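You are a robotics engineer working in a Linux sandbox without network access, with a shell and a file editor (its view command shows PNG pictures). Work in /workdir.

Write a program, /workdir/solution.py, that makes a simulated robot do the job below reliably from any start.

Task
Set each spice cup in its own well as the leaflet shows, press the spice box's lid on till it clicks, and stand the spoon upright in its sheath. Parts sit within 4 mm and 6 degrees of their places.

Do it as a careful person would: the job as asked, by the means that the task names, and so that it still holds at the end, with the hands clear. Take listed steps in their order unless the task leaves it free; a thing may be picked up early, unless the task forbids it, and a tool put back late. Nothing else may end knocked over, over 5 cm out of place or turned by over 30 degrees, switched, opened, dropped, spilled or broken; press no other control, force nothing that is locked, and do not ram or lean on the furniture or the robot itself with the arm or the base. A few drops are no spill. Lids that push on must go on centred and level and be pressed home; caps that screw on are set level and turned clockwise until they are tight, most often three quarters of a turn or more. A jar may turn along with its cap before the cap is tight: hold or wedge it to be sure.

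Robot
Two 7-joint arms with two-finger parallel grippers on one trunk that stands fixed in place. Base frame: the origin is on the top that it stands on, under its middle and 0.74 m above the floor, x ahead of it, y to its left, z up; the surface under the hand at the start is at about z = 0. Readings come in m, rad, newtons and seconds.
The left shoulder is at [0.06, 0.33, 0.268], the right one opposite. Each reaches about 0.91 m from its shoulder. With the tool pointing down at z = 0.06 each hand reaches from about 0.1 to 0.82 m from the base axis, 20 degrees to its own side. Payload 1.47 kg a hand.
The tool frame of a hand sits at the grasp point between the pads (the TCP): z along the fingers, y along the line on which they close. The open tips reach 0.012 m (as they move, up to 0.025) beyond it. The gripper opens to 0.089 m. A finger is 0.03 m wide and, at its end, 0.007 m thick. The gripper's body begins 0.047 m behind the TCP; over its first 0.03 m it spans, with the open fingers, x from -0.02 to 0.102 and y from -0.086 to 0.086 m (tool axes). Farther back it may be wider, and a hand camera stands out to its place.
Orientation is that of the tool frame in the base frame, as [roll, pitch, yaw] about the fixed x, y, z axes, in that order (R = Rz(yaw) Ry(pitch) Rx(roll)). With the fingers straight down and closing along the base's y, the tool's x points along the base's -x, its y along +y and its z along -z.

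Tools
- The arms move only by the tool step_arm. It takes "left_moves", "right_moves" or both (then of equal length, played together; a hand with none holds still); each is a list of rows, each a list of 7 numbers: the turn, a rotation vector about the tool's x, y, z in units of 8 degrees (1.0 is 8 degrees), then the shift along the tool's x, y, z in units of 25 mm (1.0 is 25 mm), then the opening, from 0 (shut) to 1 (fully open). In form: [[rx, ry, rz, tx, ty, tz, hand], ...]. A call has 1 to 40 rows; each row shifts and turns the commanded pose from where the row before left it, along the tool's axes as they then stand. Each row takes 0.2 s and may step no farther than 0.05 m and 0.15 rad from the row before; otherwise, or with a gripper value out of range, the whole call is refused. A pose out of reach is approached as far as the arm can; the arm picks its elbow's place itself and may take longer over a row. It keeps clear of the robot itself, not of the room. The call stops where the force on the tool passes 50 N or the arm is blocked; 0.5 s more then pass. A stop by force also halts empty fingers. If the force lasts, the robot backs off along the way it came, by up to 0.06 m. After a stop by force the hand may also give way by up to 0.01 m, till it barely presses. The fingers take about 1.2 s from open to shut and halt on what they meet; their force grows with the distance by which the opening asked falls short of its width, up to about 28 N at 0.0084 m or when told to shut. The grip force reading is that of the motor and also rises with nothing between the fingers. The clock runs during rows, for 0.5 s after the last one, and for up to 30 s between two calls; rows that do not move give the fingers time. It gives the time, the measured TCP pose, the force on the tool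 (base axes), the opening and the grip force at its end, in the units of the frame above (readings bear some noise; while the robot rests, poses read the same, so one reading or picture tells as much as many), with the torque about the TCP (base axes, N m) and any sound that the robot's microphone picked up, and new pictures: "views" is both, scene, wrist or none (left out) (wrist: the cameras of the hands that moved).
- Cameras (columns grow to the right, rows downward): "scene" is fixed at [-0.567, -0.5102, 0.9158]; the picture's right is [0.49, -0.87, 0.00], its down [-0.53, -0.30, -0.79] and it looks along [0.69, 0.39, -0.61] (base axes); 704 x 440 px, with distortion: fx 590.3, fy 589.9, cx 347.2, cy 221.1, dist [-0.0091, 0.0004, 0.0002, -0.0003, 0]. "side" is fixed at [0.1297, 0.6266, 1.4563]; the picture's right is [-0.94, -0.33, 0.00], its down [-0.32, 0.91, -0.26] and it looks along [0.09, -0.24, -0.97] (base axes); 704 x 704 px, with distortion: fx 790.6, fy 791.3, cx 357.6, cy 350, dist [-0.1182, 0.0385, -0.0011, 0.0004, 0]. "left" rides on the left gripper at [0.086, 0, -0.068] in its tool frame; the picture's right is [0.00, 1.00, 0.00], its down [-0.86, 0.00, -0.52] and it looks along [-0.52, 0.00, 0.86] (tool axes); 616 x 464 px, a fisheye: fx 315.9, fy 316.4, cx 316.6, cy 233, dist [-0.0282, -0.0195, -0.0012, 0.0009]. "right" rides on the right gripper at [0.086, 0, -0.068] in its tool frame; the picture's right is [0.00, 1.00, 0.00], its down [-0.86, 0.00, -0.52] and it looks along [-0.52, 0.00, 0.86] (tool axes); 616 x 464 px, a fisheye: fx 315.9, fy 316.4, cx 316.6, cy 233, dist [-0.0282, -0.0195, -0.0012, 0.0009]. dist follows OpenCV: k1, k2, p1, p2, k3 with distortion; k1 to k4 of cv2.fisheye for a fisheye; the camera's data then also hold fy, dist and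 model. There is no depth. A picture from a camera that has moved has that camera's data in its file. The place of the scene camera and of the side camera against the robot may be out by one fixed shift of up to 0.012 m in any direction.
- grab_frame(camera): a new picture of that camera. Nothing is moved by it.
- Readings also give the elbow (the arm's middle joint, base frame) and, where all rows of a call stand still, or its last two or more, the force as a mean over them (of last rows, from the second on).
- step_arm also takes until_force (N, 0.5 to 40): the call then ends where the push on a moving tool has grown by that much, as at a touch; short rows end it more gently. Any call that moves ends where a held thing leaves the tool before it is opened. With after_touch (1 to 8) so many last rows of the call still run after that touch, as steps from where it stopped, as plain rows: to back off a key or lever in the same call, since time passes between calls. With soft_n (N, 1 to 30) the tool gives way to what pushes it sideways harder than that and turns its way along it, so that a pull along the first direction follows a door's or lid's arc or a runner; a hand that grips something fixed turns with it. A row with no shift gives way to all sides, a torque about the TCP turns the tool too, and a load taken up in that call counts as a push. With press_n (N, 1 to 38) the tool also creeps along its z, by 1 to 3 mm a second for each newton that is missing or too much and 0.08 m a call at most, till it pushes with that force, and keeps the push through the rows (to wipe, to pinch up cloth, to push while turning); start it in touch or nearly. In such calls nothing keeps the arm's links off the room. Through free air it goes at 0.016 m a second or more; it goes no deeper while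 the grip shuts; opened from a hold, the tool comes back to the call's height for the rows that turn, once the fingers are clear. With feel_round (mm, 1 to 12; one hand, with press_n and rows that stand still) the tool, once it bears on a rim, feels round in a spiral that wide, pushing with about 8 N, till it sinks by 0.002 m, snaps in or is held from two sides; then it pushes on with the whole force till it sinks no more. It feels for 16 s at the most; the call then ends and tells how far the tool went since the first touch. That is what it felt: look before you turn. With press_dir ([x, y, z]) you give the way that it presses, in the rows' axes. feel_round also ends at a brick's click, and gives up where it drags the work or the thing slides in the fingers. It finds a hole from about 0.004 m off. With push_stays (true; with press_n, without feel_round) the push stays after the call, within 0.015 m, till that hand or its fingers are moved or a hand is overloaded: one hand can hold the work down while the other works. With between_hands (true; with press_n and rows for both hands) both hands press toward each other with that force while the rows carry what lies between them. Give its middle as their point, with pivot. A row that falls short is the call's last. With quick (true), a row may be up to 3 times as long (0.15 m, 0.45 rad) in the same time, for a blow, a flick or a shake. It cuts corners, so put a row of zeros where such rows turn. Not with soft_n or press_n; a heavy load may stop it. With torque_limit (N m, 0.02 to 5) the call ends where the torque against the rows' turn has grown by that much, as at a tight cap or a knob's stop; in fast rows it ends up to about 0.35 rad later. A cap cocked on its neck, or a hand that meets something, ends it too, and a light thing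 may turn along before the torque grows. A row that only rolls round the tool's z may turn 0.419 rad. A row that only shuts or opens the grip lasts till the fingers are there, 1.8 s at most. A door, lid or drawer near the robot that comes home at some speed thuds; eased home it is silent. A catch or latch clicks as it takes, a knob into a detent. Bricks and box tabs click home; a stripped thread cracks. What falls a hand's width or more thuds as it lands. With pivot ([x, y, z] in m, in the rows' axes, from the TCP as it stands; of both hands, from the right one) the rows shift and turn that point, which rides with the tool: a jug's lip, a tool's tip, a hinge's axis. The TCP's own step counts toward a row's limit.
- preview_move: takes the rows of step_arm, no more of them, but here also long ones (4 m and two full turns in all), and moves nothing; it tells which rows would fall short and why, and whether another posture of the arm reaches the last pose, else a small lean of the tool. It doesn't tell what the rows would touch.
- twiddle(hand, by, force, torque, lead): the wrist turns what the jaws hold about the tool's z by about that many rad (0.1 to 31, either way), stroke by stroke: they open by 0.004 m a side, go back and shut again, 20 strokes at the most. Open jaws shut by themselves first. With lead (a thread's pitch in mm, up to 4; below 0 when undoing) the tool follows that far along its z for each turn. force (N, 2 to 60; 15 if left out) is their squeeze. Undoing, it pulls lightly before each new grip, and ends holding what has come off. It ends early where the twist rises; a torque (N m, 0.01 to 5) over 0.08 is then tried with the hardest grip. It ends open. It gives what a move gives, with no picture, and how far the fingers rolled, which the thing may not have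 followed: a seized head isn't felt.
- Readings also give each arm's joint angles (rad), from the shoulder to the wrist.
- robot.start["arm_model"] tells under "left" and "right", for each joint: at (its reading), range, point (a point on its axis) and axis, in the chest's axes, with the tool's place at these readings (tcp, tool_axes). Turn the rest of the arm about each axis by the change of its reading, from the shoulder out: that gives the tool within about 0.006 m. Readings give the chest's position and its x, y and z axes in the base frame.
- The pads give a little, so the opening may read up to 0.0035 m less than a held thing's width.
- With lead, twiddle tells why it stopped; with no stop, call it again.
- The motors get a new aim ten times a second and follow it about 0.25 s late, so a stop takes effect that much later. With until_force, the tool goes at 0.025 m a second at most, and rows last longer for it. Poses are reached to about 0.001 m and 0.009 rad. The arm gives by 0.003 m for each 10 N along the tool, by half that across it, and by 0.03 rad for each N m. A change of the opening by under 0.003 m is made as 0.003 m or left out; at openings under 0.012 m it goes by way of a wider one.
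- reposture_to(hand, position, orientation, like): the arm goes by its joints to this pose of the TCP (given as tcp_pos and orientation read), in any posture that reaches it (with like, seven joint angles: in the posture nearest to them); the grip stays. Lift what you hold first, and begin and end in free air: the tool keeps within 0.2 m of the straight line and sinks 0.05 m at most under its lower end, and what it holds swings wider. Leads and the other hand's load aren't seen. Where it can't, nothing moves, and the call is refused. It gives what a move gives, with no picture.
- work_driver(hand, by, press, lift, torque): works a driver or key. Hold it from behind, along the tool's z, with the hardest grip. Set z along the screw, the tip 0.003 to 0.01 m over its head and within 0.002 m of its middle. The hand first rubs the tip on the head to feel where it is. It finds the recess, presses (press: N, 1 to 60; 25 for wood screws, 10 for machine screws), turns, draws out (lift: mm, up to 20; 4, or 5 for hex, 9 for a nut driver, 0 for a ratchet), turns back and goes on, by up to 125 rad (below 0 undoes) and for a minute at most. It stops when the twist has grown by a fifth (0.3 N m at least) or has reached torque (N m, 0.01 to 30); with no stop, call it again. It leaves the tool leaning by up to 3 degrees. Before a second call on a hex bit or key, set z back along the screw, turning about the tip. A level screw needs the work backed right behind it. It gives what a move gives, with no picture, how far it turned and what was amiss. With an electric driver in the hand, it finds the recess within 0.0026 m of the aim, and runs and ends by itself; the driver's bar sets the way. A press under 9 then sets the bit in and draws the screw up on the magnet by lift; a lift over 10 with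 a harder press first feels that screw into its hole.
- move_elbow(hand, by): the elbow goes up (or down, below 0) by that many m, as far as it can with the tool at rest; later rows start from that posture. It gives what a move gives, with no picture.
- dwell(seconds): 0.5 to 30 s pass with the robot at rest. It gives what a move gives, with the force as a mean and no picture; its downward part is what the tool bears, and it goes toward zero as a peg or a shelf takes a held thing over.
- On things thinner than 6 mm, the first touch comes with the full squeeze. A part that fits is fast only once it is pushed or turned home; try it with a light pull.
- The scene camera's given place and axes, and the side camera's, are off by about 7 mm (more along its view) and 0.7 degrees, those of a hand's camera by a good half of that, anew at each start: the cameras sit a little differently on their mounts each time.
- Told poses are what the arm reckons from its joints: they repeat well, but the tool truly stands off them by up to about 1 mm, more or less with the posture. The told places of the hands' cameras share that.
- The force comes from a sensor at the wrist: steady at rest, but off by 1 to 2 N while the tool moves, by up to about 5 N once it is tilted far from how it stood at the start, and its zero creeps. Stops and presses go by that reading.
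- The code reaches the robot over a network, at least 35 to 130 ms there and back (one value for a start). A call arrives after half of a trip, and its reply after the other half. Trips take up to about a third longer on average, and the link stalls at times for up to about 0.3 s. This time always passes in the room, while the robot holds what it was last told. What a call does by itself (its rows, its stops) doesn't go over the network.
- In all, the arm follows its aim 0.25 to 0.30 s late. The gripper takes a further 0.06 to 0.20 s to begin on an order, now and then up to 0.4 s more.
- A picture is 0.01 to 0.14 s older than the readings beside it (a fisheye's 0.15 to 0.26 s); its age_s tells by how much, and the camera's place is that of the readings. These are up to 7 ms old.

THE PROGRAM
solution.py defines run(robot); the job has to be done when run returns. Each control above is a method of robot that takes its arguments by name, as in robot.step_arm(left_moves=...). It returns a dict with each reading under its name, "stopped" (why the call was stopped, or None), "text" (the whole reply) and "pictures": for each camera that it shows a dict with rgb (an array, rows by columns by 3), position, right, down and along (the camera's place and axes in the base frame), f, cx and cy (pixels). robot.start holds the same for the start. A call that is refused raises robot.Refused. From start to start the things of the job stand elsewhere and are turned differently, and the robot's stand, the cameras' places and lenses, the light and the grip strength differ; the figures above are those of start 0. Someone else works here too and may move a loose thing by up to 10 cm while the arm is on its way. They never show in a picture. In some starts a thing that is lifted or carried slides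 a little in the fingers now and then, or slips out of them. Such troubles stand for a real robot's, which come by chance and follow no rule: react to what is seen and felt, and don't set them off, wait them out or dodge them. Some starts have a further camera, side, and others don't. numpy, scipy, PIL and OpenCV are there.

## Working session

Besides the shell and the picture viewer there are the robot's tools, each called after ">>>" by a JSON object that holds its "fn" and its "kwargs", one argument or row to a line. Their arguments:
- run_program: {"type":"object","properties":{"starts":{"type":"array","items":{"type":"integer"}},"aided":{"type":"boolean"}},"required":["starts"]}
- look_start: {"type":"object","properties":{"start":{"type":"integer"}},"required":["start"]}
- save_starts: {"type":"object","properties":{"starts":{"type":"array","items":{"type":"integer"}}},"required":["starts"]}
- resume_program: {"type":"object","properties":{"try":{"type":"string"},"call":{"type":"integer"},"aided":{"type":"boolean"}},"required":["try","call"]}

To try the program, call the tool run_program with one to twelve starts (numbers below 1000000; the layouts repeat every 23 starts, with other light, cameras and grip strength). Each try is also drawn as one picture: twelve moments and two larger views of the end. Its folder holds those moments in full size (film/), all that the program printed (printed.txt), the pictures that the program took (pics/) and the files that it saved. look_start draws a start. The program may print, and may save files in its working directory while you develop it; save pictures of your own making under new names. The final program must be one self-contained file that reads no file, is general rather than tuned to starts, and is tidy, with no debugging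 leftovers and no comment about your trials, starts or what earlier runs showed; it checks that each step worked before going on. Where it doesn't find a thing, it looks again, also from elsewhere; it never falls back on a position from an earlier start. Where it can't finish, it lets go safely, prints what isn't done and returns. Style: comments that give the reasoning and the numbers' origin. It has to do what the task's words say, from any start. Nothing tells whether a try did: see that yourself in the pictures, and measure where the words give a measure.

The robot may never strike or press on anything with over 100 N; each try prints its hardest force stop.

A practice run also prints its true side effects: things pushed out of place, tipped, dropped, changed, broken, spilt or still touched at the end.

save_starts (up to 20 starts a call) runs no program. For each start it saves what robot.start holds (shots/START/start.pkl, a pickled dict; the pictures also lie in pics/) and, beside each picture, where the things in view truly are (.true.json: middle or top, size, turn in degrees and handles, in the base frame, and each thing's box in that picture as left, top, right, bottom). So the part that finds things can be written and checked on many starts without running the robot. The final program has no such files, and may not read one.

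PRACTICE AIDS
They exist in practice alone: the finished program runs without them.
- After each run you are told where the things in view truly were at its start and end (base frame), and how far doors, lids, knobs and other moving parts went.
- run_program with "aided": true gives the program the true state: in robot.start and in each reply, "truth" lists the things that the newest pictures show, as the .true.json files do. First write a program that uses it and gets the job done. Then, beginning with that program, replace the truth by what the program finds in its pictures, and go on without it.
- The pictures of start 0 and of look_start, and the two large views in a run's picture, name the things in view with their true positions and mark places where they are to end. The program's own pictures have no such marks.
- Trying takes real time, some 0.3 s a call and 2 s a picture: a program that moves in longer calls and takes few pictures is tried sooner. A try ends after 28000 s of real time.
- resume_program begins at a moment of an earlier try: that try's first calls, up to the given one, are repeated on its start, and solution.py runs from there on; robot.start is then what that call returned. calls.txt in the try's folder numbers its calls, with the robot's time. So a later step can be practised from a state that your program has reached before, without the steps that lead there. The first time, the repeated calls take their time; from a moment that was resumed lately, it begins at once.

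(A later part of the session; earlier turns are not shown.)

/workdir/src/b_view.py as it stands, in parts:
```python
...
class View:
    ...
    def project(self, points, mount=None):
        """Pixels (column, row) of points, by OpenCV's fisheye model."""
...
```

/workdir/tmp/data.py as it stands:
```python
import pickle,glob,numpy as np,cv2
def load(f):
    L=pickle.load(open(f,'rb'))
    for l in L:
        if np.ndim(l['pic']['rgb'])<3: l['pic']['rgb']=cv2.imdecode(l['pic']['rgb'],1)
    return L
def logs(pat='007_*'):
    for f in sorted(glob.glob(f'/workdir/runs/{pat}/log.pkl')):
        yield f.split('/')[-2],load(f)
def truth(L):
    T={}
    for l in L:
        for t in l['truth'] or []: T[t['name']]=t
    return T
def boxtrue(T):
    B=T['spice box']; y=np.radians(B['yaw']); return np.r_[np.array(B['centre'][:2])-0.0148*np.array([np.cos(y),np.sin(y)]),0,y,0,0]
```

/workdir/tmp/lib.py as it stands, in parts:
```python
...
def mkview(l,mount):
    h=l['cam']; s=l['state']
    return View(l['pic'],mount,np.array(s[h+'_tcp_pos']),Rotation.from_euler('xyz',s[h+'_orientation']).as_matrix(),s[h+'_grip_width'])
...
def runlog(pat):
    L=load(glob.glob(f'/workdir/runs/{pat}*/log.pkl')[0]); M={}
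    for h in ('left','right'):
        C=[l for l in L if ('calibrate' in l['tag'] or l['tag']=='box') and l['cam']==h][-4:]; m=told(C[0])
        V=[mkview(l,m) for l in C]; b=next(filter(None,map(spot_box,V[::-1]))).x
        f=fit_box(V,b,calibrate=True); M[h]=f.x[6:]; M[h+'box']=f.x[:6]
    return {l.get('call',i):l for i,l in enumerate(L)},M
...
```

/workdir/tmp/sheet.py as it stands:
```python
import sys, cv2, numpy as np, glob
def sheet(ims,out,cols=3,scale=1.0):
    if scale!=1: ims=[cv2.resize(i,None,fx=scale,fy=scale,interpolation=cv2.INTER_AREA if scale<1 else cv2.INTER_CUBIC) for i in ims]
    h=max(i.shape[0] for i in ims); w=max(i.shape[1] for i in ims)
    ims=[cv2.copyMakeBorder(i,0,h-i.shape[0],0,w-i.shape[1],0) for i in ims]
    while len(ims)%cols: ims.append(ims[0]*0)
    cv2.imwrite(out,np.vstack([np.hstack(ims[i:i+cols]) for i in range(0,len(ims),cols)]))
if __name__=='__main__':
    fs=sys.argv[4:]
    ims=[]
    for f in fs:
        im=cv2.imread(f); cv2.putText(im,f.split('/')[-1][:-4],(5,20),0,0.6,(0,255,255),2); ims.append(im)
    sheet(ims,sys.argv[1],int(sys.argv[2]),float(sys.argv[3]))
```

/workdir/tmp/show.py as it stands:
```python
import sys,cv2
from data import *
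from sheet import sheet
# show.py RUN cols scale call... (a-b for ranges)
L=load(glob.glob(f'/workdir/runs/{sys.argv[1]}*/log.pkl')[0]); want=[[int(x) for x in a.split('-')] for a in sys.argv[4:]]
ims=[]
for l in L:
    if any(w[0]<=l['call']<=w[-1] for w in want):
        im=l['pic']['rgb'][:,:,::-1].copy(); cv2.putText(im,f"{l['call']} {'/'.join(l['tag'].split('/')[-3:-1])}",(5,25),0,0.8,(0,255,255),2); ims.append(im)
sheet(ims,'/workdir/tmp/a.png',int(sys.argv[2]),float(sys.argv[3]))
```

View /workdir/tmp/a.png

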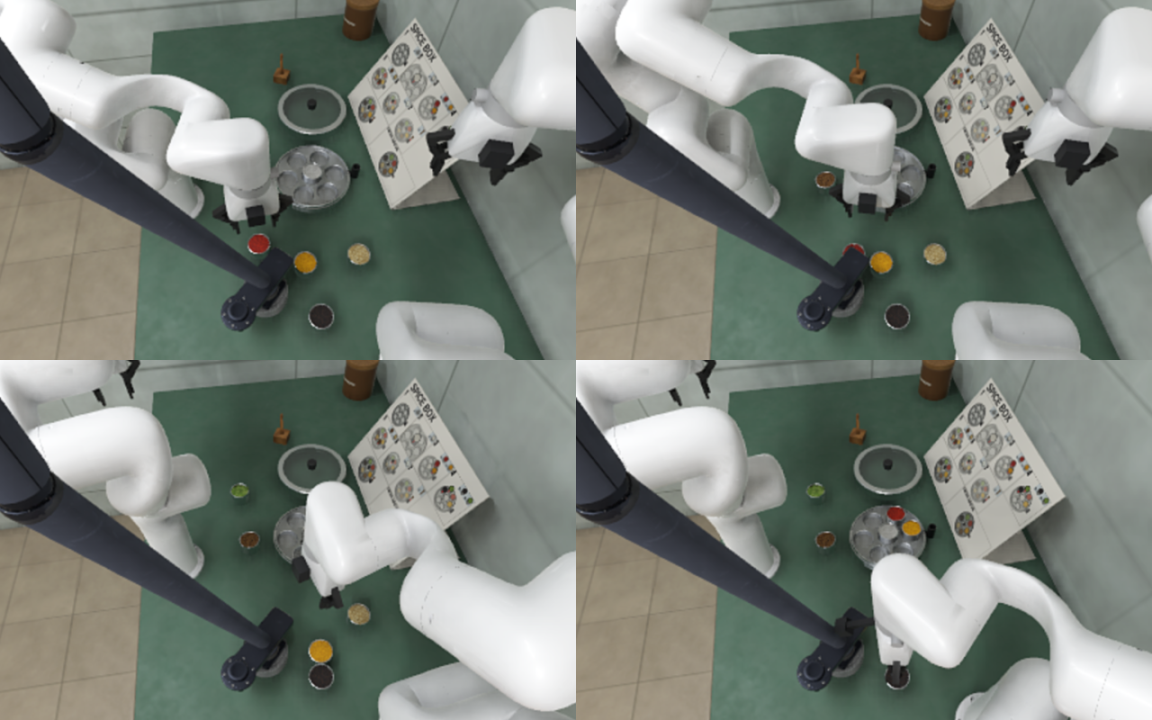

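```bash
cd /workdir/tmp && grep -E '^\[(17[0-9]|18[0-9]|19[0-5])\]' ../runs/016_start21/out.txt | cut -c1-200; python - <<'P'
from lib import *
for run,name in (('016_start21','mustard'),('013_start4','')):
    L,M=runlog(run)
    ims=[]
    for c,l in L.items():
        for t in l['truth'] or []:
            if t['name'].endswith('cup') and t.get('tilt',0)>20:
                print(run,c,l['tag'][-30:],l['cam'],l['state'][l['cam']+'_tcp_pos'],t)
                x0,y0,x1,y1=t.get('box',[0,0,0,0]) if 'box' in t else (0,0,0,0)
                break
        if c>230: break
P
```

```text
[170]    seat_cup/close_in/plan_grasp/square_up l t=302.8 p=[0.3106, 0.3004, 0.1698] w=0.0703 F=[0.3, -0.2, -0.2] J=[0.1, -0.7, 0.0, 2.8, 0.0, 1.1, -0.0]  
[171] grasp 0.0 0 0 0.0
[172]    seat_cup/close_in/plan_grasp/go l t=303.6 p=[0.3105, 0.2996, 0.1571] w=0.0703 F=[0.3, 0.2, 0.0] J=[0.1, -0.7, 0.0, 2.9, 0.0, 1.0, 0.0]  
[173]    seat_cup/close_in/look l t=304.4 p=[0.3102, 0.2997, 0.1571] w=0.0703 F=[0.2, 0.0, 0.0] J=[0.1, -0.7, 0.0, 2.9, 0.0, 1.0, 0.0]  
[174]    seat_cup/take/go l t=306.5 p=[0.31, 0.3002, 0.0788] w=0.0703 F=[0.4, 0.1, 0.0] J=[0.1, -0.5, 0.0, 3.0, 0.0, 0.7, -0.0]  
[175]    seat_cup/take/look l t=307.2 p=[0.31, 0.3001, 0.0792] w=0.0703 F=[0.2, 0.1, -0.2] J=[0.1, -0.5, 0.0, 3.0, 0.0, 0.7, -0.0]  
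[175] pre mustard seed [-0.3 -0. ] 1.0
[176]    seat_cup/take/feel l t=310.1 p=[0.3097, 0.3002, 0.0471] w=0.0703 F=[0.1, 0.0, 0.1] J=[0.1, -0.4, 0.0, 3.0, 0.0, 0.5, -0.0]  
[177]    seat_cup/take/grip l t=312.0 p=[0.3097, 0.3002, 0.0472] w=0.0515 F=[0.2, 0.1, 0.2] J=[0.1, -0.4, 0.0, 3.0, 0.0, 0.5, -0.0]  
[178]    seat_cup/take/look l t=312.8 p=[0.3097, 0.3002, 0.0472] w=0.0515 F=[0.4, 0.1, 0.3] J=[0.1, -0.4, 0.0, 3.0, 0.0, 0.5, -0.0]  
[179]    seat_cup/bring_to_box/carry/lift/go l t=314.2 p=[0.3094, 0.2997, 0.1051] w=0.0521 F=[0.1, 0.0, -0.1] J=[0.1, -0.6, 0.0, 3.0, 0.0, 0.8, -0.0]  
[180]    seat_cup/bring_to_box/carry/go l t=314.8 p=[0.3131, 0.2975, 0.1055] w=0.0337 F=[0.3, -0.1, -0.3] J=[0.1, -0.6, 0.0, 2.9, 0.0, 0.8, 0.0] stopped in row 1 (left hand): the held thing left the t
[180] Setback: the mustard seed slipped out of the fingers.
[181]    grip l t=316.7 p=[0.3132, 0.2974, 0.1054] w=0.0888 F=[0.1, 0.1, -0.2] J=[0.1, -0.6, 0.0, 2.9, 0.0, 0.8, 0.0]  
[181] STEP 5
[182]    seat_cup/close_in/plan_grasp/rise/go l t=318.3 p=[0.3127, 0.2972, 0.17] w=0.0888 F=[0.2, -0.1, -0.2] J=[0.1, -0.7, 0.0, 2.8, 0.0, 1.0, 0.0]  
[183]    seat_cup/close_in/plan_grasp/go l t=319.0 p=[0.3136, 0.2979, 0.1699] w=0.0888 F=[0.2, 0.0, -0.2] J=[0.1, -0.7, 0.0, 2.8, 0.0, 1.0, -0.0]  
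[184] grasp 0.0 0 0 0.0
[185]    seat_cup/close_in/plan_grasp/go l t=320.4 p=[0.3133, 0.2975, 0.157] w=0.0696 F=[0.2, -0.1, 0.0] J=[0.1, -0.7, 0.0, 2.8, 0.0, 1.0, -0.0]  
[186]    seat_cup/close_in/look l t=321.2 p=[0.3135, 0.2975, 0.1571] w=0.0696 F=[0.2, -0.1, 0.0] J=[0.1, -0.7, 0.0, 2.8, 0.0, 1.0, -0.0]  
[187]    seat_cup/close_in/search/rise/go l t=322.2 p=[0.3131, 0.2973, 0.1699] w=0.0696 F=[0.1, 0.0, -0.3] J=[0.1, -0.7, 0.0, 2.8, 0.0, 1.0, 0.0]  
[188]    seat_cup/close_in/search/look_down/go l t=323.4 p=[0.3284, 0.2951, 0.2793] w=0.0696 F=[0.0, 0.1, -0.4] J=[0.1, -0.7, 0.0, 2.5, 0.0, 1.4, -0.0]  
[189]    seat_cup/close_in/search/look_down/look l t=324.2 p=[0.3288, 0.2951, 0.2796] w=0.0696 F=[0.0, -0.1, -0.3] J=[0.1, -0.7, 0.0, 2.5, 0.0, 1.4, -0.0]  
[190]    seat_cup/close_in/search/look_down/go l t=327.4 p=[0.3218, 0.3097, 0.2801] w=0.0696 F=[0.2, 0.0, -0.2] J=[-0.2, -0.8, 0.2, 2.5, 0.1, 1.4, 0.9]  
[191]    seat_cup/close_in/search/look_down/look l t=328.2 p=[0.322, 0.3098, 0.2802] w=0.0696 F=[0.2, -0.1, -0.3] J=[-0.2, -0.8, 0.2, 2.5, 0.1, 1.4, 0.9]  
[192]    seat_cup/close_in/search/look_down/go l t=333.3 p=[0.3192, 0.2837, 0.2798] w=0.0696 F=[0.2, 0.2, -0.1] J=[0.4, -0.8, -0.2, 2.5, -0.1, 1.4, -0.9]  
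[193]    seat_cup/close_in/search/look_down/look l t=334.1 p=[0.3192, 0.2837, 0.2798] w=0.0696 F=[0.2, 0.1, -0.1] J=[0.4, -0.8, -0.2, 2.5, -0.1, 1.4, -0.9]  
[194]    seat_cup/close_in/search/sweep/use/park/go l t=339.1 p=[0.2004, 0.5722, 0.3414] w=0.0696 F=[0.2, -0.2, -0.3] J=[-0.5, -0.7, -0.4, 2.3, -0.3, 1.6, 0.3]  
[195]    seat_cup/close_in/search/sweep/use/park/square_up l t=340.5 p=[0.2003, 0.5724, 0.3413] w=0.0696 F=[0.3, 0.0, -0.2] J=[-1.0, -0.7, -0.0, 2.3, -0.0, 1.5, 0.0]  
016_start21 186 seat_cup/close_in/look left [0.3135, 0.2975, 0.1571] {'name': 'mustard seed cup', 'centre': [0.327, 0.386, 0.026], 'size': [0.052, 0.051, 0.042], 'yaw': -11.0, 'tilt': 88, 'foot_top_z': [-0.011, 0.062]}
016_start21 189 close_in/search/look_down/look left [0.3288, 0.2951, 0.2796] {'name': 'mustard seed cup', 'centre': [0.327, 0.386, 0.026], 'size': [0.052, 0.051, 0.042], 'yaw': -11.0, 'tilt': 88, 'foot_top_z': [-0.011, 0.062]}
016_start21 191 close_in/search/look_down/look left [0.322, 0.3098, 0.2802] {'name': 'mustard seed cup', 'centre': [0.327, 0.386, 0.026], 'size': [0.052, 0.051, 0.042], 'yaw': -11.0, 'tilt': 88, 'foot_top_z': [-0.011, 0.062]}
016_start21 193 close_in/search/look_down/look left [0.3192, 0.2837, 0.2798] {'name': 'mustard seed cup', 'centre': [0.327, 0.386, 0.026], 'size': [0.052, 0.051, 0.042], 'yaw': -11.0, 'tilt': 88, 'foot_top_z': [-0.011, 0.062]}
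016_start21 198 cup/close_in/search/sweep/look right [0.2727, -0.1816, 0.3293] {'name': 'mustard seed cup', 'centre': [0.327, 0.386, 0.026], 'size': [0.052, 0.051, 0.042], 'yaw': -11.0, 'tilt': 88, 'foot_top_z': [-0.011, 0.062]}
016_start21 200 cup/close_in/search/sweep/look right [0.1895, -0.1044, 0.3301] {'name': 'mustard seed cup', 'centre': [0.327, 0.386, 0.026], 'size': [0.052, 0.051, 0.042], 'yaw': -11.0, 'tilt': 88, 'foot_top_z': [-0.011, 0.062]}
016_start21 202 cup/close_in/search/sweep/look right [0.1055, -0.0742, 0.3303] {'name': 'mustard seed cup', 'centre': [0.327, 0.386, 0.026], 'size': [0.052, 0.051, 0.042], 'yaw': -11.0, 'tilt': 88, 'foot_top_z': [-0.011, 0.062]}
016_start21 207 cup/close_in/search/sweep/look left [0.0842, 0.6084, 0.3301] {'name': 'mustard seed cup', 'centre': [0.327, 0.386, 0.026], 'size': [0.052, 0.051, 0.042], 'yaw': -11.0, 'tilt': 88, 'foot_top_z': [-0.011, 0.062]}
016_start21 209 cup/close_in/search/sweep/look left [0.33, 0.652, 0.3292] {'name': 'mustard seed cup', 'centre': [0.327, 0.386, 0.026], 'size': [0.052, 0.051, 0.042], 'yaw': -11.0, 'tilt': 88, 'foot_top_z': [-0.011, 0.062]}
016_start21 211 cup/close_in/search/sweep/look left [0.6509, 0.4339, 0.3301] {'name': 'mustard seed cup', 'centre': [0.327, 0.386, 0.026], 'size': [0.052, 0.051, 0.042], 'yaw': -11.0, 'tilt': 88, 'foot_top_z': [-0.011, 0.062]}
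016_start21 213 cup/close_in/search/sweep/look left [0.3501, 0.2515, 0.3296] {'name': 'mustard seed cup', 'centre': [0.327, 0.386, 0.026], 'size': [0.052, 0.051, 0.042], 'yaw': -11.0, 'tilt': 88, 'foot_top_z': [-0.011, 0.062]}
016_start21 215 cup/close_in/search/sweep/look left [0.2921, 0.0539, 0.33] {'name': 'mustard seed cup', 'centre': [0.327, 0.386, 0.026], 'size': [0.052, 0.051, 0.042], 'yaw': -11.0, 'tilt': 88, 'foot_top_z': [-0.011, 0.062]}
016_start21 220 cup/close_in/search/sweep/look right [0.3296, -0.0082, 0.3302] {'name': 'mustard seed cup', 'centre': [0.327, 0.386, 0.026], 'size': [0.052, 0.051, 0.042], 'yaw': -11.0, 'tilt': 88, 'foot_top_z': [-0.011, 0.062]}
016_start21 222 cup/close_in/search/sweep/look right [0.1174, -0.0052, 0.3299] {'name': 'mustard seed cup', 'centre': [0.327, 0.386, 0.026], 'size': [0.052, 0.051, 0.042], 'yaw': -11.0, 'tilt': 88, 'foot_top_z': [-0.011, 0.062]}
016_start21 227 cup/close_in/search/sweep/look left [0.3029, 0.4697, 0.3303] {'name': 'mustard seed cup', 'centre': [0.327, 0.386, 0.026], 'size': [0.052, 0.051, 0.042], 'yaw': -11.0, 'tilt': 88, 'foot_top_z': [-0.011, 0.062]}
016_start21 229 cup/close_in/search/sweep/look left [0.4759, 0.57, 0.3298] {'name': 'mustard seed cup', 'centre': [0.327, 0.386, 0.026], 'size': [0.052, 0.051, 0.042], 'yaw': -11.0, 'tilt': 88, 'foot_top_z': [-0.011, 0.062]}
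016_start21 231 cup/close_in/search/sweep/look left [0.5588, 0.2867, 0.3303] {'name': 'mustard seed cup', 'centre': [0.327, 0.386, 0.026], 'size': [0.052, 0.051, 0.042], 'yaw': -11.0, 'tilt': 88, 'foot_top_z': [-0.011, 0.062]}
013_start4 123 seat_cup/set_aside/look left [0.3112, 0.2799, 0.1042] {'name': 'mustard seed cup', 'centre': [0.297, 0.244, 0.03], 'size': [0.052, 0.051, 0.042], 'yaw': -106.0, 'tilt': 54, 'foot_top_z': [-0.003, 0.064]}
013_start4 130 seat_cup/close_in/look left [0.3086, 0.2803, 0.1569] {'name': 'mustard seed cup', 'centre': [0.297, 0.245, 0.03], 'size': [0.052, 0.051, 0.042], 'yaw': -105.0, 'tilt': 53, 'foot_top_z': [-0.003, 0.064]}
013_start4 133 close_in/search/look_down/look left [0.3246, 0.2762, 0.28] {'name': 'mustard seed cup', 'centre': [0.297, 0.245, 0.03], 'size': [0.052, 0.051, 0.042], 'yaw': -105.0, 'tilt': 53, 'foot_top_z': [-0.003, 0.064]}
013_start4 135 close_in/search/look_down/look left [0.3199, 0.2909, 0.2801] {'name': 'mustard seed cup', 'centre': [0.297, 0.245, 0.03], 'size': [0.052, 0.051, 0.042], 'yaw': -105.0, 'tilt': 53, 'foot_top_z': [-0.003, 0.064]}
013_start4 137 close_in/search/look_down/look left [0.3144, 0.266, 0.28] {'name': 'mustard seed cup', 'centre': [0.297, 0.245, 0.03], 'size': [0.052, 0.051, 0.042], 'yaw': -105.0, 'tilt': 53, 'foot_top_z': [-0.003, 0.064]}
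013_start4 142 cup/close_in/search/sweep/look right [0.2725, -0.1812, 0.33] {'name': 'mustard seed cup', 'centre': [0.297, 0.245, 0.03], 'size': [0.052, 0.051, 0.042], 'yaw': -105.0, 'tilt': 53, 'foot_top_z': [-0.003, 0.064]}
013_start4 144 cup/close_in/search/sweep/look right [0.1899, -0.1057, 0.3302] {'name': 'mustard seed cup', 'centre': [0.297, 0.245, 0.03], 'size': [0.052, 0.051, 0.042], 'yaw': -105.0, 'tilt': 53, 'foot_top_z': [-0.003, 0.064]}
013_start4 146 cup/close_in/search/sweep/look right [0.105, -0.0738, 0.3301] {'name': 'mustard seed cup', 'centre': [0.297, 0.245, 0.03], 'size': [0.052, 0.051, 0.042], 'yaw': -105.0, 'tilt': 53, 'foot_top_z': [-0.003, 0.064]}
013_start4 151 cup/close_in/search/sweep/look left [0.0845, 0.6084, 0.3304] {'name': 'mustard seed cup', 'centre': [0.297, 0.245, 0.03], 'size': [0.052, 0.051, 0.042], 'yaw': -105.0, 'tilt': 53, 'foot_top_z': [-0.003, 0.064]}
013_start4 153 cup/close_in/search/sweep/look left [0.3301, 0.6523, 0.3286] {'name': 'mustard seed cup', 'centre': [0.297, 0.245, 0.03], 'size': [0.052, 0.051, 0.042], 'yaw': -105.0, 'tilt': 53, 'foot_top_z': [-0.003, 0.064]}
013_start4 155 cup/close_in/search/sweep/look left [0.6511, 0.4339, 0.3293] {'name': 'mustard seed cup', 'centre': [0.297, 0.245, 0.03], 'size': [0.052, 0.051, 0.042], 'yaw': -105.0, 'tilt': 53, 'foot_top_z': [-0.003, 0.064]}
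013_start4 157 cup/close_in/search/sweep/look left [0.3496, 0.2535, 0.3291] {'name': 'mustard seed cup', 'centre': [0.297, 0.245, 0.03], 'size': [0.052, 0.051, 0.042], 'yaw': -105.0, 'tilt': 53, 'foot_top_z': [-0.003, 0.064]}
013_start4 159 cup/close_in/search/sweep/look left [0.2915, 0.0533, 0.3289] {'name': 'mustard seed cup', 'centre': [0.297, 0.245, 0.03], 'size': [0.052, 0.051, 0.042], 'yaw': -105.0, 'tilt': 53, 'foot_top_z': [-0.003, 0.064]}
013_start4 164 cup/close_in/search/sweep/look right [0.3299, -0.0082, 0.3307] {'name': 'mustard seed cup', 'centre': [0.297, 0.245, 0.03], 'size': [0.052, 0.051, 0.042], 'yaw': -105.0, 'tilt': 53, 'foot_top_z': [-0.003, 0.064]}
013_start4 166 cup/close_in/search/sweep/look right [0.1178, -0.0062, 0.3294] {'name': 'mustard seed cup', 'centre': [0.297, 0.245, 0.03], 'size': [0.052, 0.051, 0.042], 'yaw': -105.0, 'tilt': 53, 'foot_top_z': [-0.003, 0.064]}
013_start4 172 cup/close_in/search/sweep/look left [0.3031, 0.4698, 0.3302] {'name': 'mustard seed cup', 'centre': [0.297, 0.245, 0.03], 'size': [0.052, 0.051, 0.042], 'yaw': -105.0, 'tilt': 53, 'foot_top_z': [-0.003, 0.064]}
013_start4 174 cup/close_in/search/sweep/look left [0.4759, 0.5692, 0.3302] {'name': 'mustard seed cup', 'centre': [0.297, 0.245, 0.03], 'size': [0.052, 0.051, 0.042], 'yaw': -105.0, 'tilt': 53, 'foot_top_z': [-0.003, 0.064]}
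013_start4 176 cup/close_in/search/sweep/look left [0.5578, 0.2863, 0.3301] {'name': 'mustard seed cup', 'centre': [0.297, 0.245, 0.03], 'size': [0.052, 0.051, 0.042], 'yaw': -105.0, 'tilt': 53, 'foot_top_z': [-0.003, 0.064]}
013_start4 178 cup/close_in/search/sweep/look left [0.366, 0.074, 0.3306] {'name': 'mustard seed cup', 'centre': [0.297, 0.245, 0.03], 'size': [0.052, 0.051, 0.042], 'yaw': -105.0, 'tilt': 53, 'foot_top_z': [-0.003, 0.064]}
013_start4 180 cup/close_in/search/sweep/look left [0.1785, 0.0761, 0.3298] {'name': 'mustard seed cup', 'centre': [0.297, 0.245, 0.03], 'size': [0.052, 0.051, 0.042], 'yaw': -105.0, 'tilt': 53, 'foot_top_z': [-0.003, 0.064]}
013_start4 185 seat_cup/close_in/look left [0.3091, 0.2804, 0.1566] {'name': 'mustard seed cup', 'centre': [0.297, 0.245, 0.03], 'size': [0.052, 0.051, 0.042], 'yaw': -105.0, 'tilt': 53, 'foot_top_z': [-0.003, 0.064]}
013_start4 188 close_in/search/look_down/look left [0.3236, 0.2763, 0.28] {'name': 'mustard seed cup', 'centre': [0.297, 0.245, 0.03], 'size': [0.052, 0.051, 0.042], 'yaw': -105.0, 'tilt': 53, 'foot_top_z': [-0.003, 0.064]}
013_start4 190 close_in/search/look_down/look left [0.3203, 0.2909, 0.2801] {'name': 'mustard seed cup', 'centre': [0.297, 0.245, 0.03], 'size': [0.052, 0.051, 0.042], 'yaw': -105.0, 'tilt': 53, 'foot_top_z': [-0.003, 0.064]}
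013_start4 192 close_in/search/look_down/look left [0.3145, 0.2655, 0.2798] {'name': 'mustard seed cup', 'centre': [0.297, 0.245, 0.03], 'size': [0.052, 0.051, 0.042], 'yaw': -105.0, 'tilt': 53, 'foot_top_z': [-0.003, 0.064]}
013_start4 197 cup/close_in/search/sweep/look right [0.2729, -0.1807, 0.3298] {'name': 'mustard seed cup', 'centre': [0.297, 0.245, 0.03], 'size': [0.052, 0.051, 0.042], 'yaw': -105.0, 'tilt': 53, 'foot_top_z': [-0.003, 0.064]}
013_start4 199 cup/close_in/search/sweep/look right [0.1902, -0.1044, 0.3299] {'name': 'mustard seed cup', 'centre': [0.297, 0.245, 0.03], 'size': [0.052, 0.051, 0.042], 'yaw': -105.0, 'tilt': 53, 'foot_top_z': [-0.003, 0.064]}
013_start4 201 cup/close_in/search/sweep/look right [0.1055, -0.0743, 0.3301] {'name': 'mustard seed cup', 'centre': [0.297, 0.245, 0.03], 'size': [0.052, 0.051, 0.042], 'yaw': -105.0, 'tilt': 53, 'foot_top_z': [-0.003, 0.064]}
013_start4 206 cup/close_in/search/sweep/look left [0.0847, 0.609, 0.33] {'name': 'mustard seed cup', 'centre': [0.297, 0.245, 0.03], 'size': [0.052, 0.051, 0.042], 'yaw': -105.0, 'tilt': 53, 'foot_top_z': [-0.003, 0.064]}
013_start4 208 cup/close_in/search/sweep/look left [0.3303, 0.6522, 0.3302] {'name': 'mustard seed cup', 'centre': [0.297, 0.245, 0.03], 'size': [0.052, 0.051, 0.042], 'yaw': -105.0, 'tilt': 53, 'foot_top_z': [-0.003, 0.064]}
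013_start4 210 cup/close_in/search/sweep/look left [0.6501, 0.4332, 0.3309] {'name': 'mustard seed cup', 'centre': [0.297, 0.245, 0.03], 'size': [0.052, 0.051, 0.042], 'yaw': -105.0, 'tilt': 53, 'foot_top_z': [-0.003, 0.064]}
013_start4 212 cup/close_in/search/sweep/look left [0.3503, 0.2516, 0.3302] {'name': 'mustard seed cup', 'centre': [0.297, 0.245, 0.03], 'size': [0.052, 0.051, 0.042], 'yaw': -105.0, 'tilt': 53, 'foot_top_z': [-0.003, 0.064]}
013_start4 214 cup/close_in/search/sweep/look left [0.2916, 0.054, 0.3289] {'name': 'mustard seed cup', 'centre': [0.297, 0.245, 0.03], 'size': [0.052, 0.051, 0.042], 'yaw': -105.0, 'tilt': 53, 'foot_top_z': [-0.003, 0.064]}
013_start4 219 cup/close_in/search/sweep/look right [0.3292, -0.0077, 0.33] {'name': 'mustard seed cup', 'centre': [0.297, 0.245, 0.03], 'size': [0.052, 0.051, 0.042], 'yaw': -105.0, 'tilt': 53, 'foot_top_z': [-0.003, 0.064]}
013_start4 221 cup/close_in/search/sweep/look right [0.1175, -0.0061, 0.3307] {'name': 'mustard seed cup', 'centre': [0.297, 0.245, 0.03], 'size': [0.052, 0.051, 0.042], 'yaw': -105.0, 'tilt': 53, 'foot_top_z': [-0.003, 0.064]}
013_start4 226 cup/close_in/search/sweep/look left [0.3028, 0.4708, 0.3293] {'name': 'mustard seed cup', 'centre': [0.297, 0.245, 0.03], 'size': [0.052, 0.051, 0.042], 'yaw': -105.0, 'tilt': 53, 'foot_top_z': [-0.003, 0.064]}
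013_start4 228 cup/close_in/search/sweep/look left [0.4763, 0.569, 0.3306] {'name': 'mustard seed cup', 'centre': [0.297, 0.245, 0.03], 'size': [0.052, 0.051, 0.042], 'yaw': -105.0, 'tilt': 53, 'foot_top_z': [-0.003, 0.064]}
013_start4 230 cup/close_in/search/sweep/look left [0.5575, 0.2866, 0.3286] {'name': 'mustard seed cup', 'centre': [0.297, 0.245, 0.03], 'size': [0.052, 0.051, 0.042], 'yaw': -105.0, 'tilt': 53, 'foot_top_z': [-0.003, 0.064]}
013_start4 232 cup/close_in/search/sweep/look left [0.3662, 0.0732, 0.3308] {'name': 'mustard seed cup', 'centre': [0.297, 0.245, 0.03], 'size': [0.052, 0.051, 0.042], 'yaw': -105.0, 'tilt': 53, 'foot_top_z': [-0.003, 0.064]}
```

```bash
cd /workdir/tmp && python - <<'P'
from lib import *
ims=[]
for run,calls in (('016_start21',(186,189,191,193,211,213,227,231)),('013_start4',(130,133,135,137,155,157,172,178))):
    L,M=runlog(run)
    for c in calls:
        l=L[c]; v=mkview(l,M[l['cam']]); t=[t for t in l['truth'] if t['name'].startswith('must')][0]
        u,w=v.project(np.array(t['centre'])).astype(int)
        im=cv2.copyMakeBorder(l['pic']['rgb'][:,:,::-1].copy(),60,60,60,60,0)[w:w+120,u:u+120]
        im=cv2.resize(im,None,fx=2,fy=2,interpolation=cv2.INTER_CUBIC); cv2.putText(im,str(c),(5,20),0,.6,(0,255,255),1); ims.append(im)
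sheet(ims,'a.png',4,1.0)
P
```

```text
(no output)
```

View /workdir/tmp/a.png

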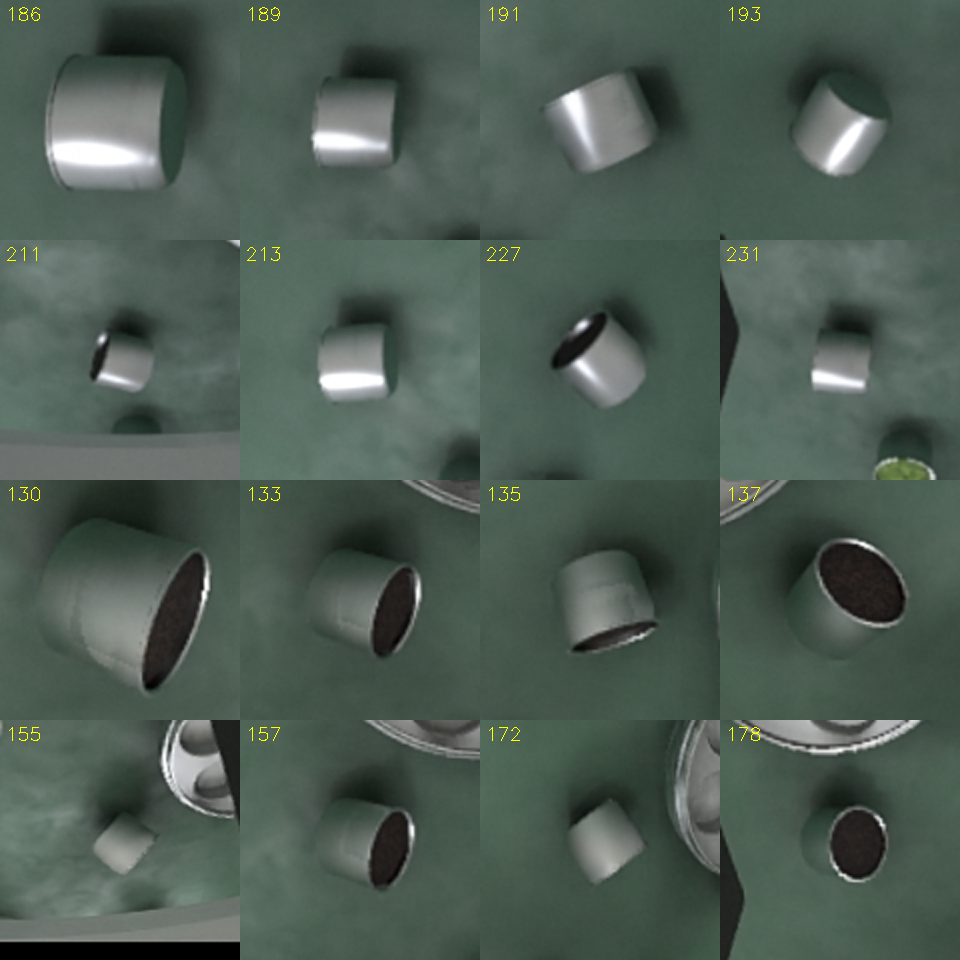

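```bash
cd /workdir/tmp && cat slides.py; python slides.py 015 016 | cut -c1-200 | head -40; grep -h -B1 "slipped" ../runs/01[56]*/out.txt | cut -c1-150; python show.py 016_start18 3 0.6 101 104 106
```

```text
import sys
from data import *
from scipy.spatial.transform import Rotation
np.set_printoptions(precision=1,suppress=True,linewidth=200)
n=0
for pat in sys.argv[1:]:
  for f in sorted(glob.glob(f'/workdir/runs/{pat}*/log.pkl')):
    L=pickle.load(open(f,'rb')); ref=None
    for l in L:
        h=l['cam']; st=l['state']; tcp=np.array(st[h+'_tcp_pos']); A=Rotation.from_euler('xyz',st[h+'_orientation']).as_matrix()
        if st[h+'_gripper_force']<10 or not l['truth']: ref=None; continue
        c=[t for t in l['truth'] if t['name'].endswith(('cup','lid','spoon'))]
        if not c: continue
        t=min(c,key=lambda t:np.linalg.norm(t['centre']-tcp)); p=(t['centre']-tcp)@A*1e3; lean=np.degrees(np.arcsin(-A[2,0]))
        if ref is None: ref=(p,lean); n+=1; continue
        if np.linalg.norm(p-ref[0])>1.8 or abs(abs(lean-ref[1])-t['tilt'])>1.5: print(f.split('/')[-2],l['call'],l['tag'],t['name'],p-ref[0],t['tilt'],round(lean-ref[1]))
print(n,'holds')
015_start11 298 stand_spoon/bring_to_box/look spice spoon [-1.3  1.   0.9] 0 0
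015_start12 193 seat_cup/bring_to_box/look cardamom cup [ 1.4 -1.5 -0.5] 0 0
015_start12 255 seat_cup/bring_to_box/look coriander cup [ 0.6  2.  -0. ] 0 0
015_start12 305 stand_spoon/bring_to_box/look spice spoon [ 1.9 -0.5  0. ] 1 0
015_start13 77 seat_cup/bring_to_box/look chilli cup [-0.2  2.6  0.2] 0 0
015_start13 79 seat_cup/bring_to_box/look chilli cup [0.4 2.9 0.1] 0 0
015_start13 161 seat_cup/bring_to_box/look cardamom cup [-1.3  3.1 -0.1] 1 0
015_start13 163 seat_cup/bring_to_box/look cardamom cup [-1.   3.5 -0.2] 0 0
015_start13 274 stand_spoon/bring_to_box/look spice spoon [ 1.1  2.2 -0.4] 1 0
015_start13 276 stand_spoon/bring_to_box/look spice spoon [1.5 3.  0.4] 0 0
016_start18 106 seat_cup/bring_to_box/look chilli cup [-0.1  1.8 -3.9] 1 0
016_start20 120 seat_cup/bring_to_box/look turmeric cup [-1.4 -1.4 -0.1] 0 0
016_start20 234 put_lid_on/bring_to_box/look spice box lid [-1.2 -0.3  2.1] 0 0
016_start20 236 put_lid_on/bring_to_box/look spice box lid [-0.9  0.2  2.4] 0 0
016_start22 103 seat_cup/bring_to_box/look turmeric cup [-0.7 -1.6  0.4] 0 0
016_start27 188 seat_cup/bring_to_box/look cumin cup [ 1.5 -0.9 -0.8] 0 0
186 holds
[128]    seat_cup/bring_to_box/carry/lift/go r t=254.0 p=[0.1115, -0.0406, 0.1582] w=0.0311 F=[0.9, -0.5, -0.4] J=[1.0, -0.6, 0.4, 2.7, 0.3, 1.0, 1.6]
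[128] Setback: the turmeric slipped out of the fingers.
--
[280]    put_lid_on/bring_to_box/carry/lift/go l t=463.4 p=[0.5985, 0.3006, 0.1184] w=0.0 F=[-0.7, -0.5, -0.5] J=[0.1, 0.4, 0.0, 1.9, 0.0, 0.9, 0.0] s
[280] Setback: the lid slipped out of the fingers.
--
[115]    seat_cup/bring_to_box/carry/go r t=211.0 p=[0.3027, 0.0085, 0.1058] w=0.0257 F=[-0.6, 0.3, -0.3] J=[0.9, 0.0, 0.0, 2.4, 0.0, 0.7, -0.5] stopp
[115] Setback: the turmeric slipped out of the fingers.
--
[180]    seat_cup/bring_to_box/carry/go l t=314.8 p=[0.3131, 0.2975, 0.1055] w=0.0337 F=[0.3, -0.1, -0.3] J=[0.1, -0.6, 0.0, 2.9, 0.0, 0.8, 0.0] stopp
[180] Setback: the mustard seed slipped out of the fingers.
--
[164]    seat_cup/bring_to_box/carry/lift/go r t=300.2 p=[0.2967, -0.0128, 0.1033] w=0.0248 F=[-0.1, -0.9, -0.1] J=[0.7, -0.0, 0.2, 2.5, 0.0, 0.7, -0.
[164] Setback: the cumin slipped out of the fingers.
```

View /workdir/tmp/a.png

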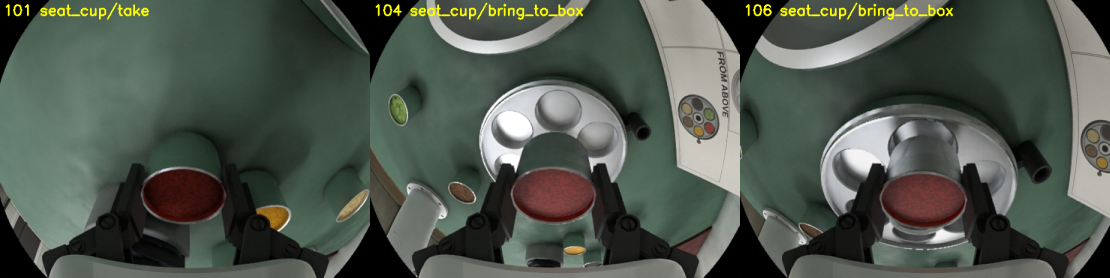

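```bash
cd /workdir && grep -hE '^\[[0-9]+\] (lid|press) ' runs/01[56]*/out.txt | cut -c1-110 | head -36; grep -hoE '(snap|thud|click|knock)[a-z ]*$' runs/01[3-6]*/out.txt | sort | uniq -c; grep -h -A1 'the held thing left' runs/01[56]*/out.txt | grep -oE 'stopped.*' | cut -c1-260 | head -3; tail -22 runs/016_start20/out.txt | cut -c1-170
```

```text
[273] lid [ 0.6 -0.1 -0.5  0.   1.5  4.1] 0.8669950738916257
[276] press 20 snap [ 0.  -0.4  1.1] -0.0014000000000000123 stopped in row 8 (left hand): the force on the too
[275] lid [-0.3 -0.6 -0.2  0.   2.6  6.6] 0.8706467661691543
[278] press 20 snap [-0.5 -0.7 -0.2] -0.0015000000000000013 stopped in row 8 (left hand): the force on the too
[283] lid [ 0.2 -0.2 -0.6  0.   1.5  2.1] 0.8292682926829268
[286] press 20 snap [ 0.1  0.1 -0.4] -0.0005000000000000004 stopped in row 8 (left hand): the force on the too
[253] lid [ 0.5  0.3 -0.1  0.  -1.3  6.2] 0.8507462686567164
[256] press 20 snap [ 0.3 -0.5 -0.1] -0.000800000000000009 stopped in row 8 (left hand): the force on the tool
[256] lid [ 0.1 -0.3 -0.5  0.   5.9  5.7] 0.8613861386138614
[259] press 20 snap [0.4 0.6 0.6] -0.001700000000000007 stopped in row 8 (left hand): the force on the tool ch
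[221] lid [ 0.2 -0.  -0.2  0.   3.3  4.3] 0.8743961352657005
[224] press 20 snap [ 0.2 -0.2  0.3] -0.0015000000000000013 stopped in row 8 (left hand): the force on the too
[270] lid [-0.1 -0.6 -0.3  0.   2.8  3.5] 0.8606965174129353
[273] press 20 snap [-0.8  1.  -0.6] -0.0014000000000000123 stopped in row 8 (left hand): the force on the too
[273] lid [ 0.4 -0.3 -0.3  0.   2.1  2.6] 0.848780487804878
[276] press 20 snap [-0.3  0.1  0.1] -0.0006000000000000033 stopped in row 8 (left hand): the force on the too
[259] lid [ 0.1  0.5 -0.2  0.   5.5  2.4] 0.8472906403940886
[262] press 20 snap [-0.3  0.3  0.4] -0.0015000000000000013 stopped in row 8 (left hand): the force on the too
[266] lid [-0.1  0.1 -0.4  0.   2.8  1.4] 0.8480392156862745
[269] press 20 snap [-0.4 -0.1 -0.3] -0.00040000000000001146 stopped in row 8 (left hand): the force on the to
[302] lid [ 0.2  0.  -0.4  0.   3.7  2. ] 0.8226600985221675
[305] press 20 snap [-1.9  0.   1.9] -0.0012000000000000066 stopped in row 8 (left hand): the force on the too
[242] lid [-0.3 -0.1 -0.6  0.   4.7  4.2] 0.8627450980392157
[245] press 20 snap [-0.4  0.9  1.5] -0.0016000000000000042 stopped in row 8 (left hand): the force on the too
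[240] lid [-0.2 -0.4 -0.5  0.   1.4  4.9] 0.8514851485148515
[243] press 20 snap [ 0.4 -0.3  0.7] -0.0012000000000000066 stopped in row 8 (left hand): the force on the too
[249] lid [ 0.3 -0.3 -0.3  0.   2.5  0.6] 0.8578431372549019
[252] press 20 snap [-0.7  0.   1.9] -0.0014000000000000123 stopped in row 8 (left hand): the force on the too
[257] lid [ 0.6 -0.2 -0.3  0.   3.4  3. ] 0.8282828282828283
[260] press 20 snap [-0.2  0.  -0.2] -0.0016000000000000042 stopped in row 8 (left hand): the force on the too
[229] lid [ 0.  -0.2 -0.4  0.   2.3  4.6] 0.845
[232] press 20 snap [ 0.1 -0.6  0.6] -0.0016000000000000042 stopped in row 8 (left hand): the force on the too
     23 snap
stopped in row 8 (right hand): the held thing left the tool; the commanded pose is now the measured one 
stopped in row 4 (left hand): the held thing left the tool; the commanded pose is now the measured one 
stopped in row 10 (right hand): the held thing left the tool; the commanded pose is now the measured one 
[260]    stand_spoon/take/look l t=466.0 p=[0.7132, 0.4539, 0.0848] w=0.0096 F=[0.2, 0.5, 0.5] J=[-0.1, 0.8, -0.1, 1.2, 0.1, 1.1, 0.6]  
[261]    stand_spoon/bring_to_box/carry/lift/go l t=467.7 p=[0.7129, 0.4538, 0.147] w=0.0096 F=[0.2, 0.7, -0.1] J=[-0.1, 0.8, -0.1, 1.2, 0.1, 1.2, 0.6]  
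[262]    stand_spoon/bring_to_box/carry/go l t=473.6 p=[0.3462, 0.2286, 0.1454] w=0.0096 F=[0.2, 0.5, 0.2] J=[0.2, -0.5, 0.1, 2.7, 0.1, 0.9, -0.7]  
[263]    stand_spoon/bring_to_box/look l t=474.4 p=[0.3465, 0.2285, 0.1456] w=0.0096 F=[0.3, 0.5, 0.2] J=[0.2, -0.5, 0.1, 2.7, 0.1, 0.9, -0.7]  
[263] hold spoon [  0.    0.4   0.9   0.    2.6 -31.2] 0.93
[263] box [ 0.  -0.6  0.   2.3  0.   0. ] 0.96 0.62
[264]    stand_spoon/bring_to_box/go l t=475.6 p=[0.3465, 0.2288, 0.1338] w=0.0096 F=[0.1, 0.5, 0.2] J=[0.2, -0.4, 0.1, 2.8, 0.1, 0.8, -0.7]  
[265]    stand_spoon/bring_to_box/look l t=476.5 p=[0.3467, 0.2287, 0.1342] w=0.0096 F=[0.2, 0.5, 0.2] J=[0.2, -0.4, 0.1, 2.8, 0.1, 0.8, -0.7]  
[265] hold spoon [  0.2   0.4   0.6   0.    2.  -10.2] 0.93
[265] box [ 0.2 -0.2  0.  -1.4  0.   0. ] 0.96 0.6
[266]    stand_spoon/bring_to_box/go l t=477.5 p=[0.3449, 0.2295, 0.1342] w=0.0096 F=[0.2, 0.5, 0.2] J=[0.2, -0.4, 0.1, 2.8, 0.1, 0.8, -0.7]  
[267]    stand_spoon/lower/feel l t=481.9 p=[0.3467, 0.2278, 0.0848] w=0.0096 F=[0.1, 0.6, 0.7] J=[0.2, -0.3, 0.1, 2.8, 0.1, 0.6, -0.7] stopped in row 18 (left hand): the
[267] high -1.4
[268]    stand_spoon/let_go/grip l t=483.2 p=[0.3467, 0.2278, 0.0848] w=0.0296 F=[0.1, 0.6, 0.4] J=[0.2, -0.3, 0.1, 2.8, 0.1, 0.6, -0.7]  
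[269]    stand_spoon/let_go/go l t=485.9 p=[0.3464, 0.2275, 0.1422] w=0.0296 F=[0.2, 0.4, 0.1] J=[0.2, -0.5, 0.1, 2.7, 0.1, 0.9, -0.7]  
[270]    stand_spoon/rise/go l t=486.9 p=[0.3466, 0.2279, 0.1703] w=0.0296 F=[0.3, 0.4, 0.1] J=[0.2, -0.5, 0.1, 2.7, 0.1, 1.0, -0.7]  
[271]    stand_spoon/look_down/go l t=489.2 p=[0.3608, 0.2274, 0.1699] w=0.0296 F=[0.0, 0.3, 0.2] J=[0.1, -0.5, 0.3, 2.6, 0.1, 1.0, 0.1]  
[272]    stand_spoon/look_down/look l t=490.0 p=[0.3607, 0.2274, 0.1698] w=0.0296 F=[0.0, 0.5, 0.3] J=[0.1, -0.5, 0.3, 2.6, 0.1, 1.0, 0.1]  
[273]    stand_spoon/look_down/go l t=493.9 p=[0.342, 0.2143, 0.1688] w=0.0296 F=[0.1, 0.6, 0.2] J=[0.4, -0.5, -0.0, 2.7, -0.0, 1.0, -1.5]  
[274]    stand_spoon/look_down/look l t=494.8 p=[0.3421, 0.2142, 0.1688] w=0.0296 F=[0.1, 0.7, 0.2] J=[0.4, -0.5, -0.0, 2.7, -0.0, 1.0, -1.5]  
[275]    park/go l t=500.5 p=[0.2007, 0.5736, 0.3395] w=0.0296 F=[-0.1, 0.8, 0.1] J=[-0.7, -0.7, -0.2, 2.3, -0.1, 1.5, 0.2]  
[276]    park/square_up l t=501.7 p=[0.2007, 0.5735, 0.3398] w=0.0296 F=[0.0, 0.4, 0.2] J=[-1.0, -0.7, -0.0, 2.3, -0.0, 1.5, 0.0]  
```

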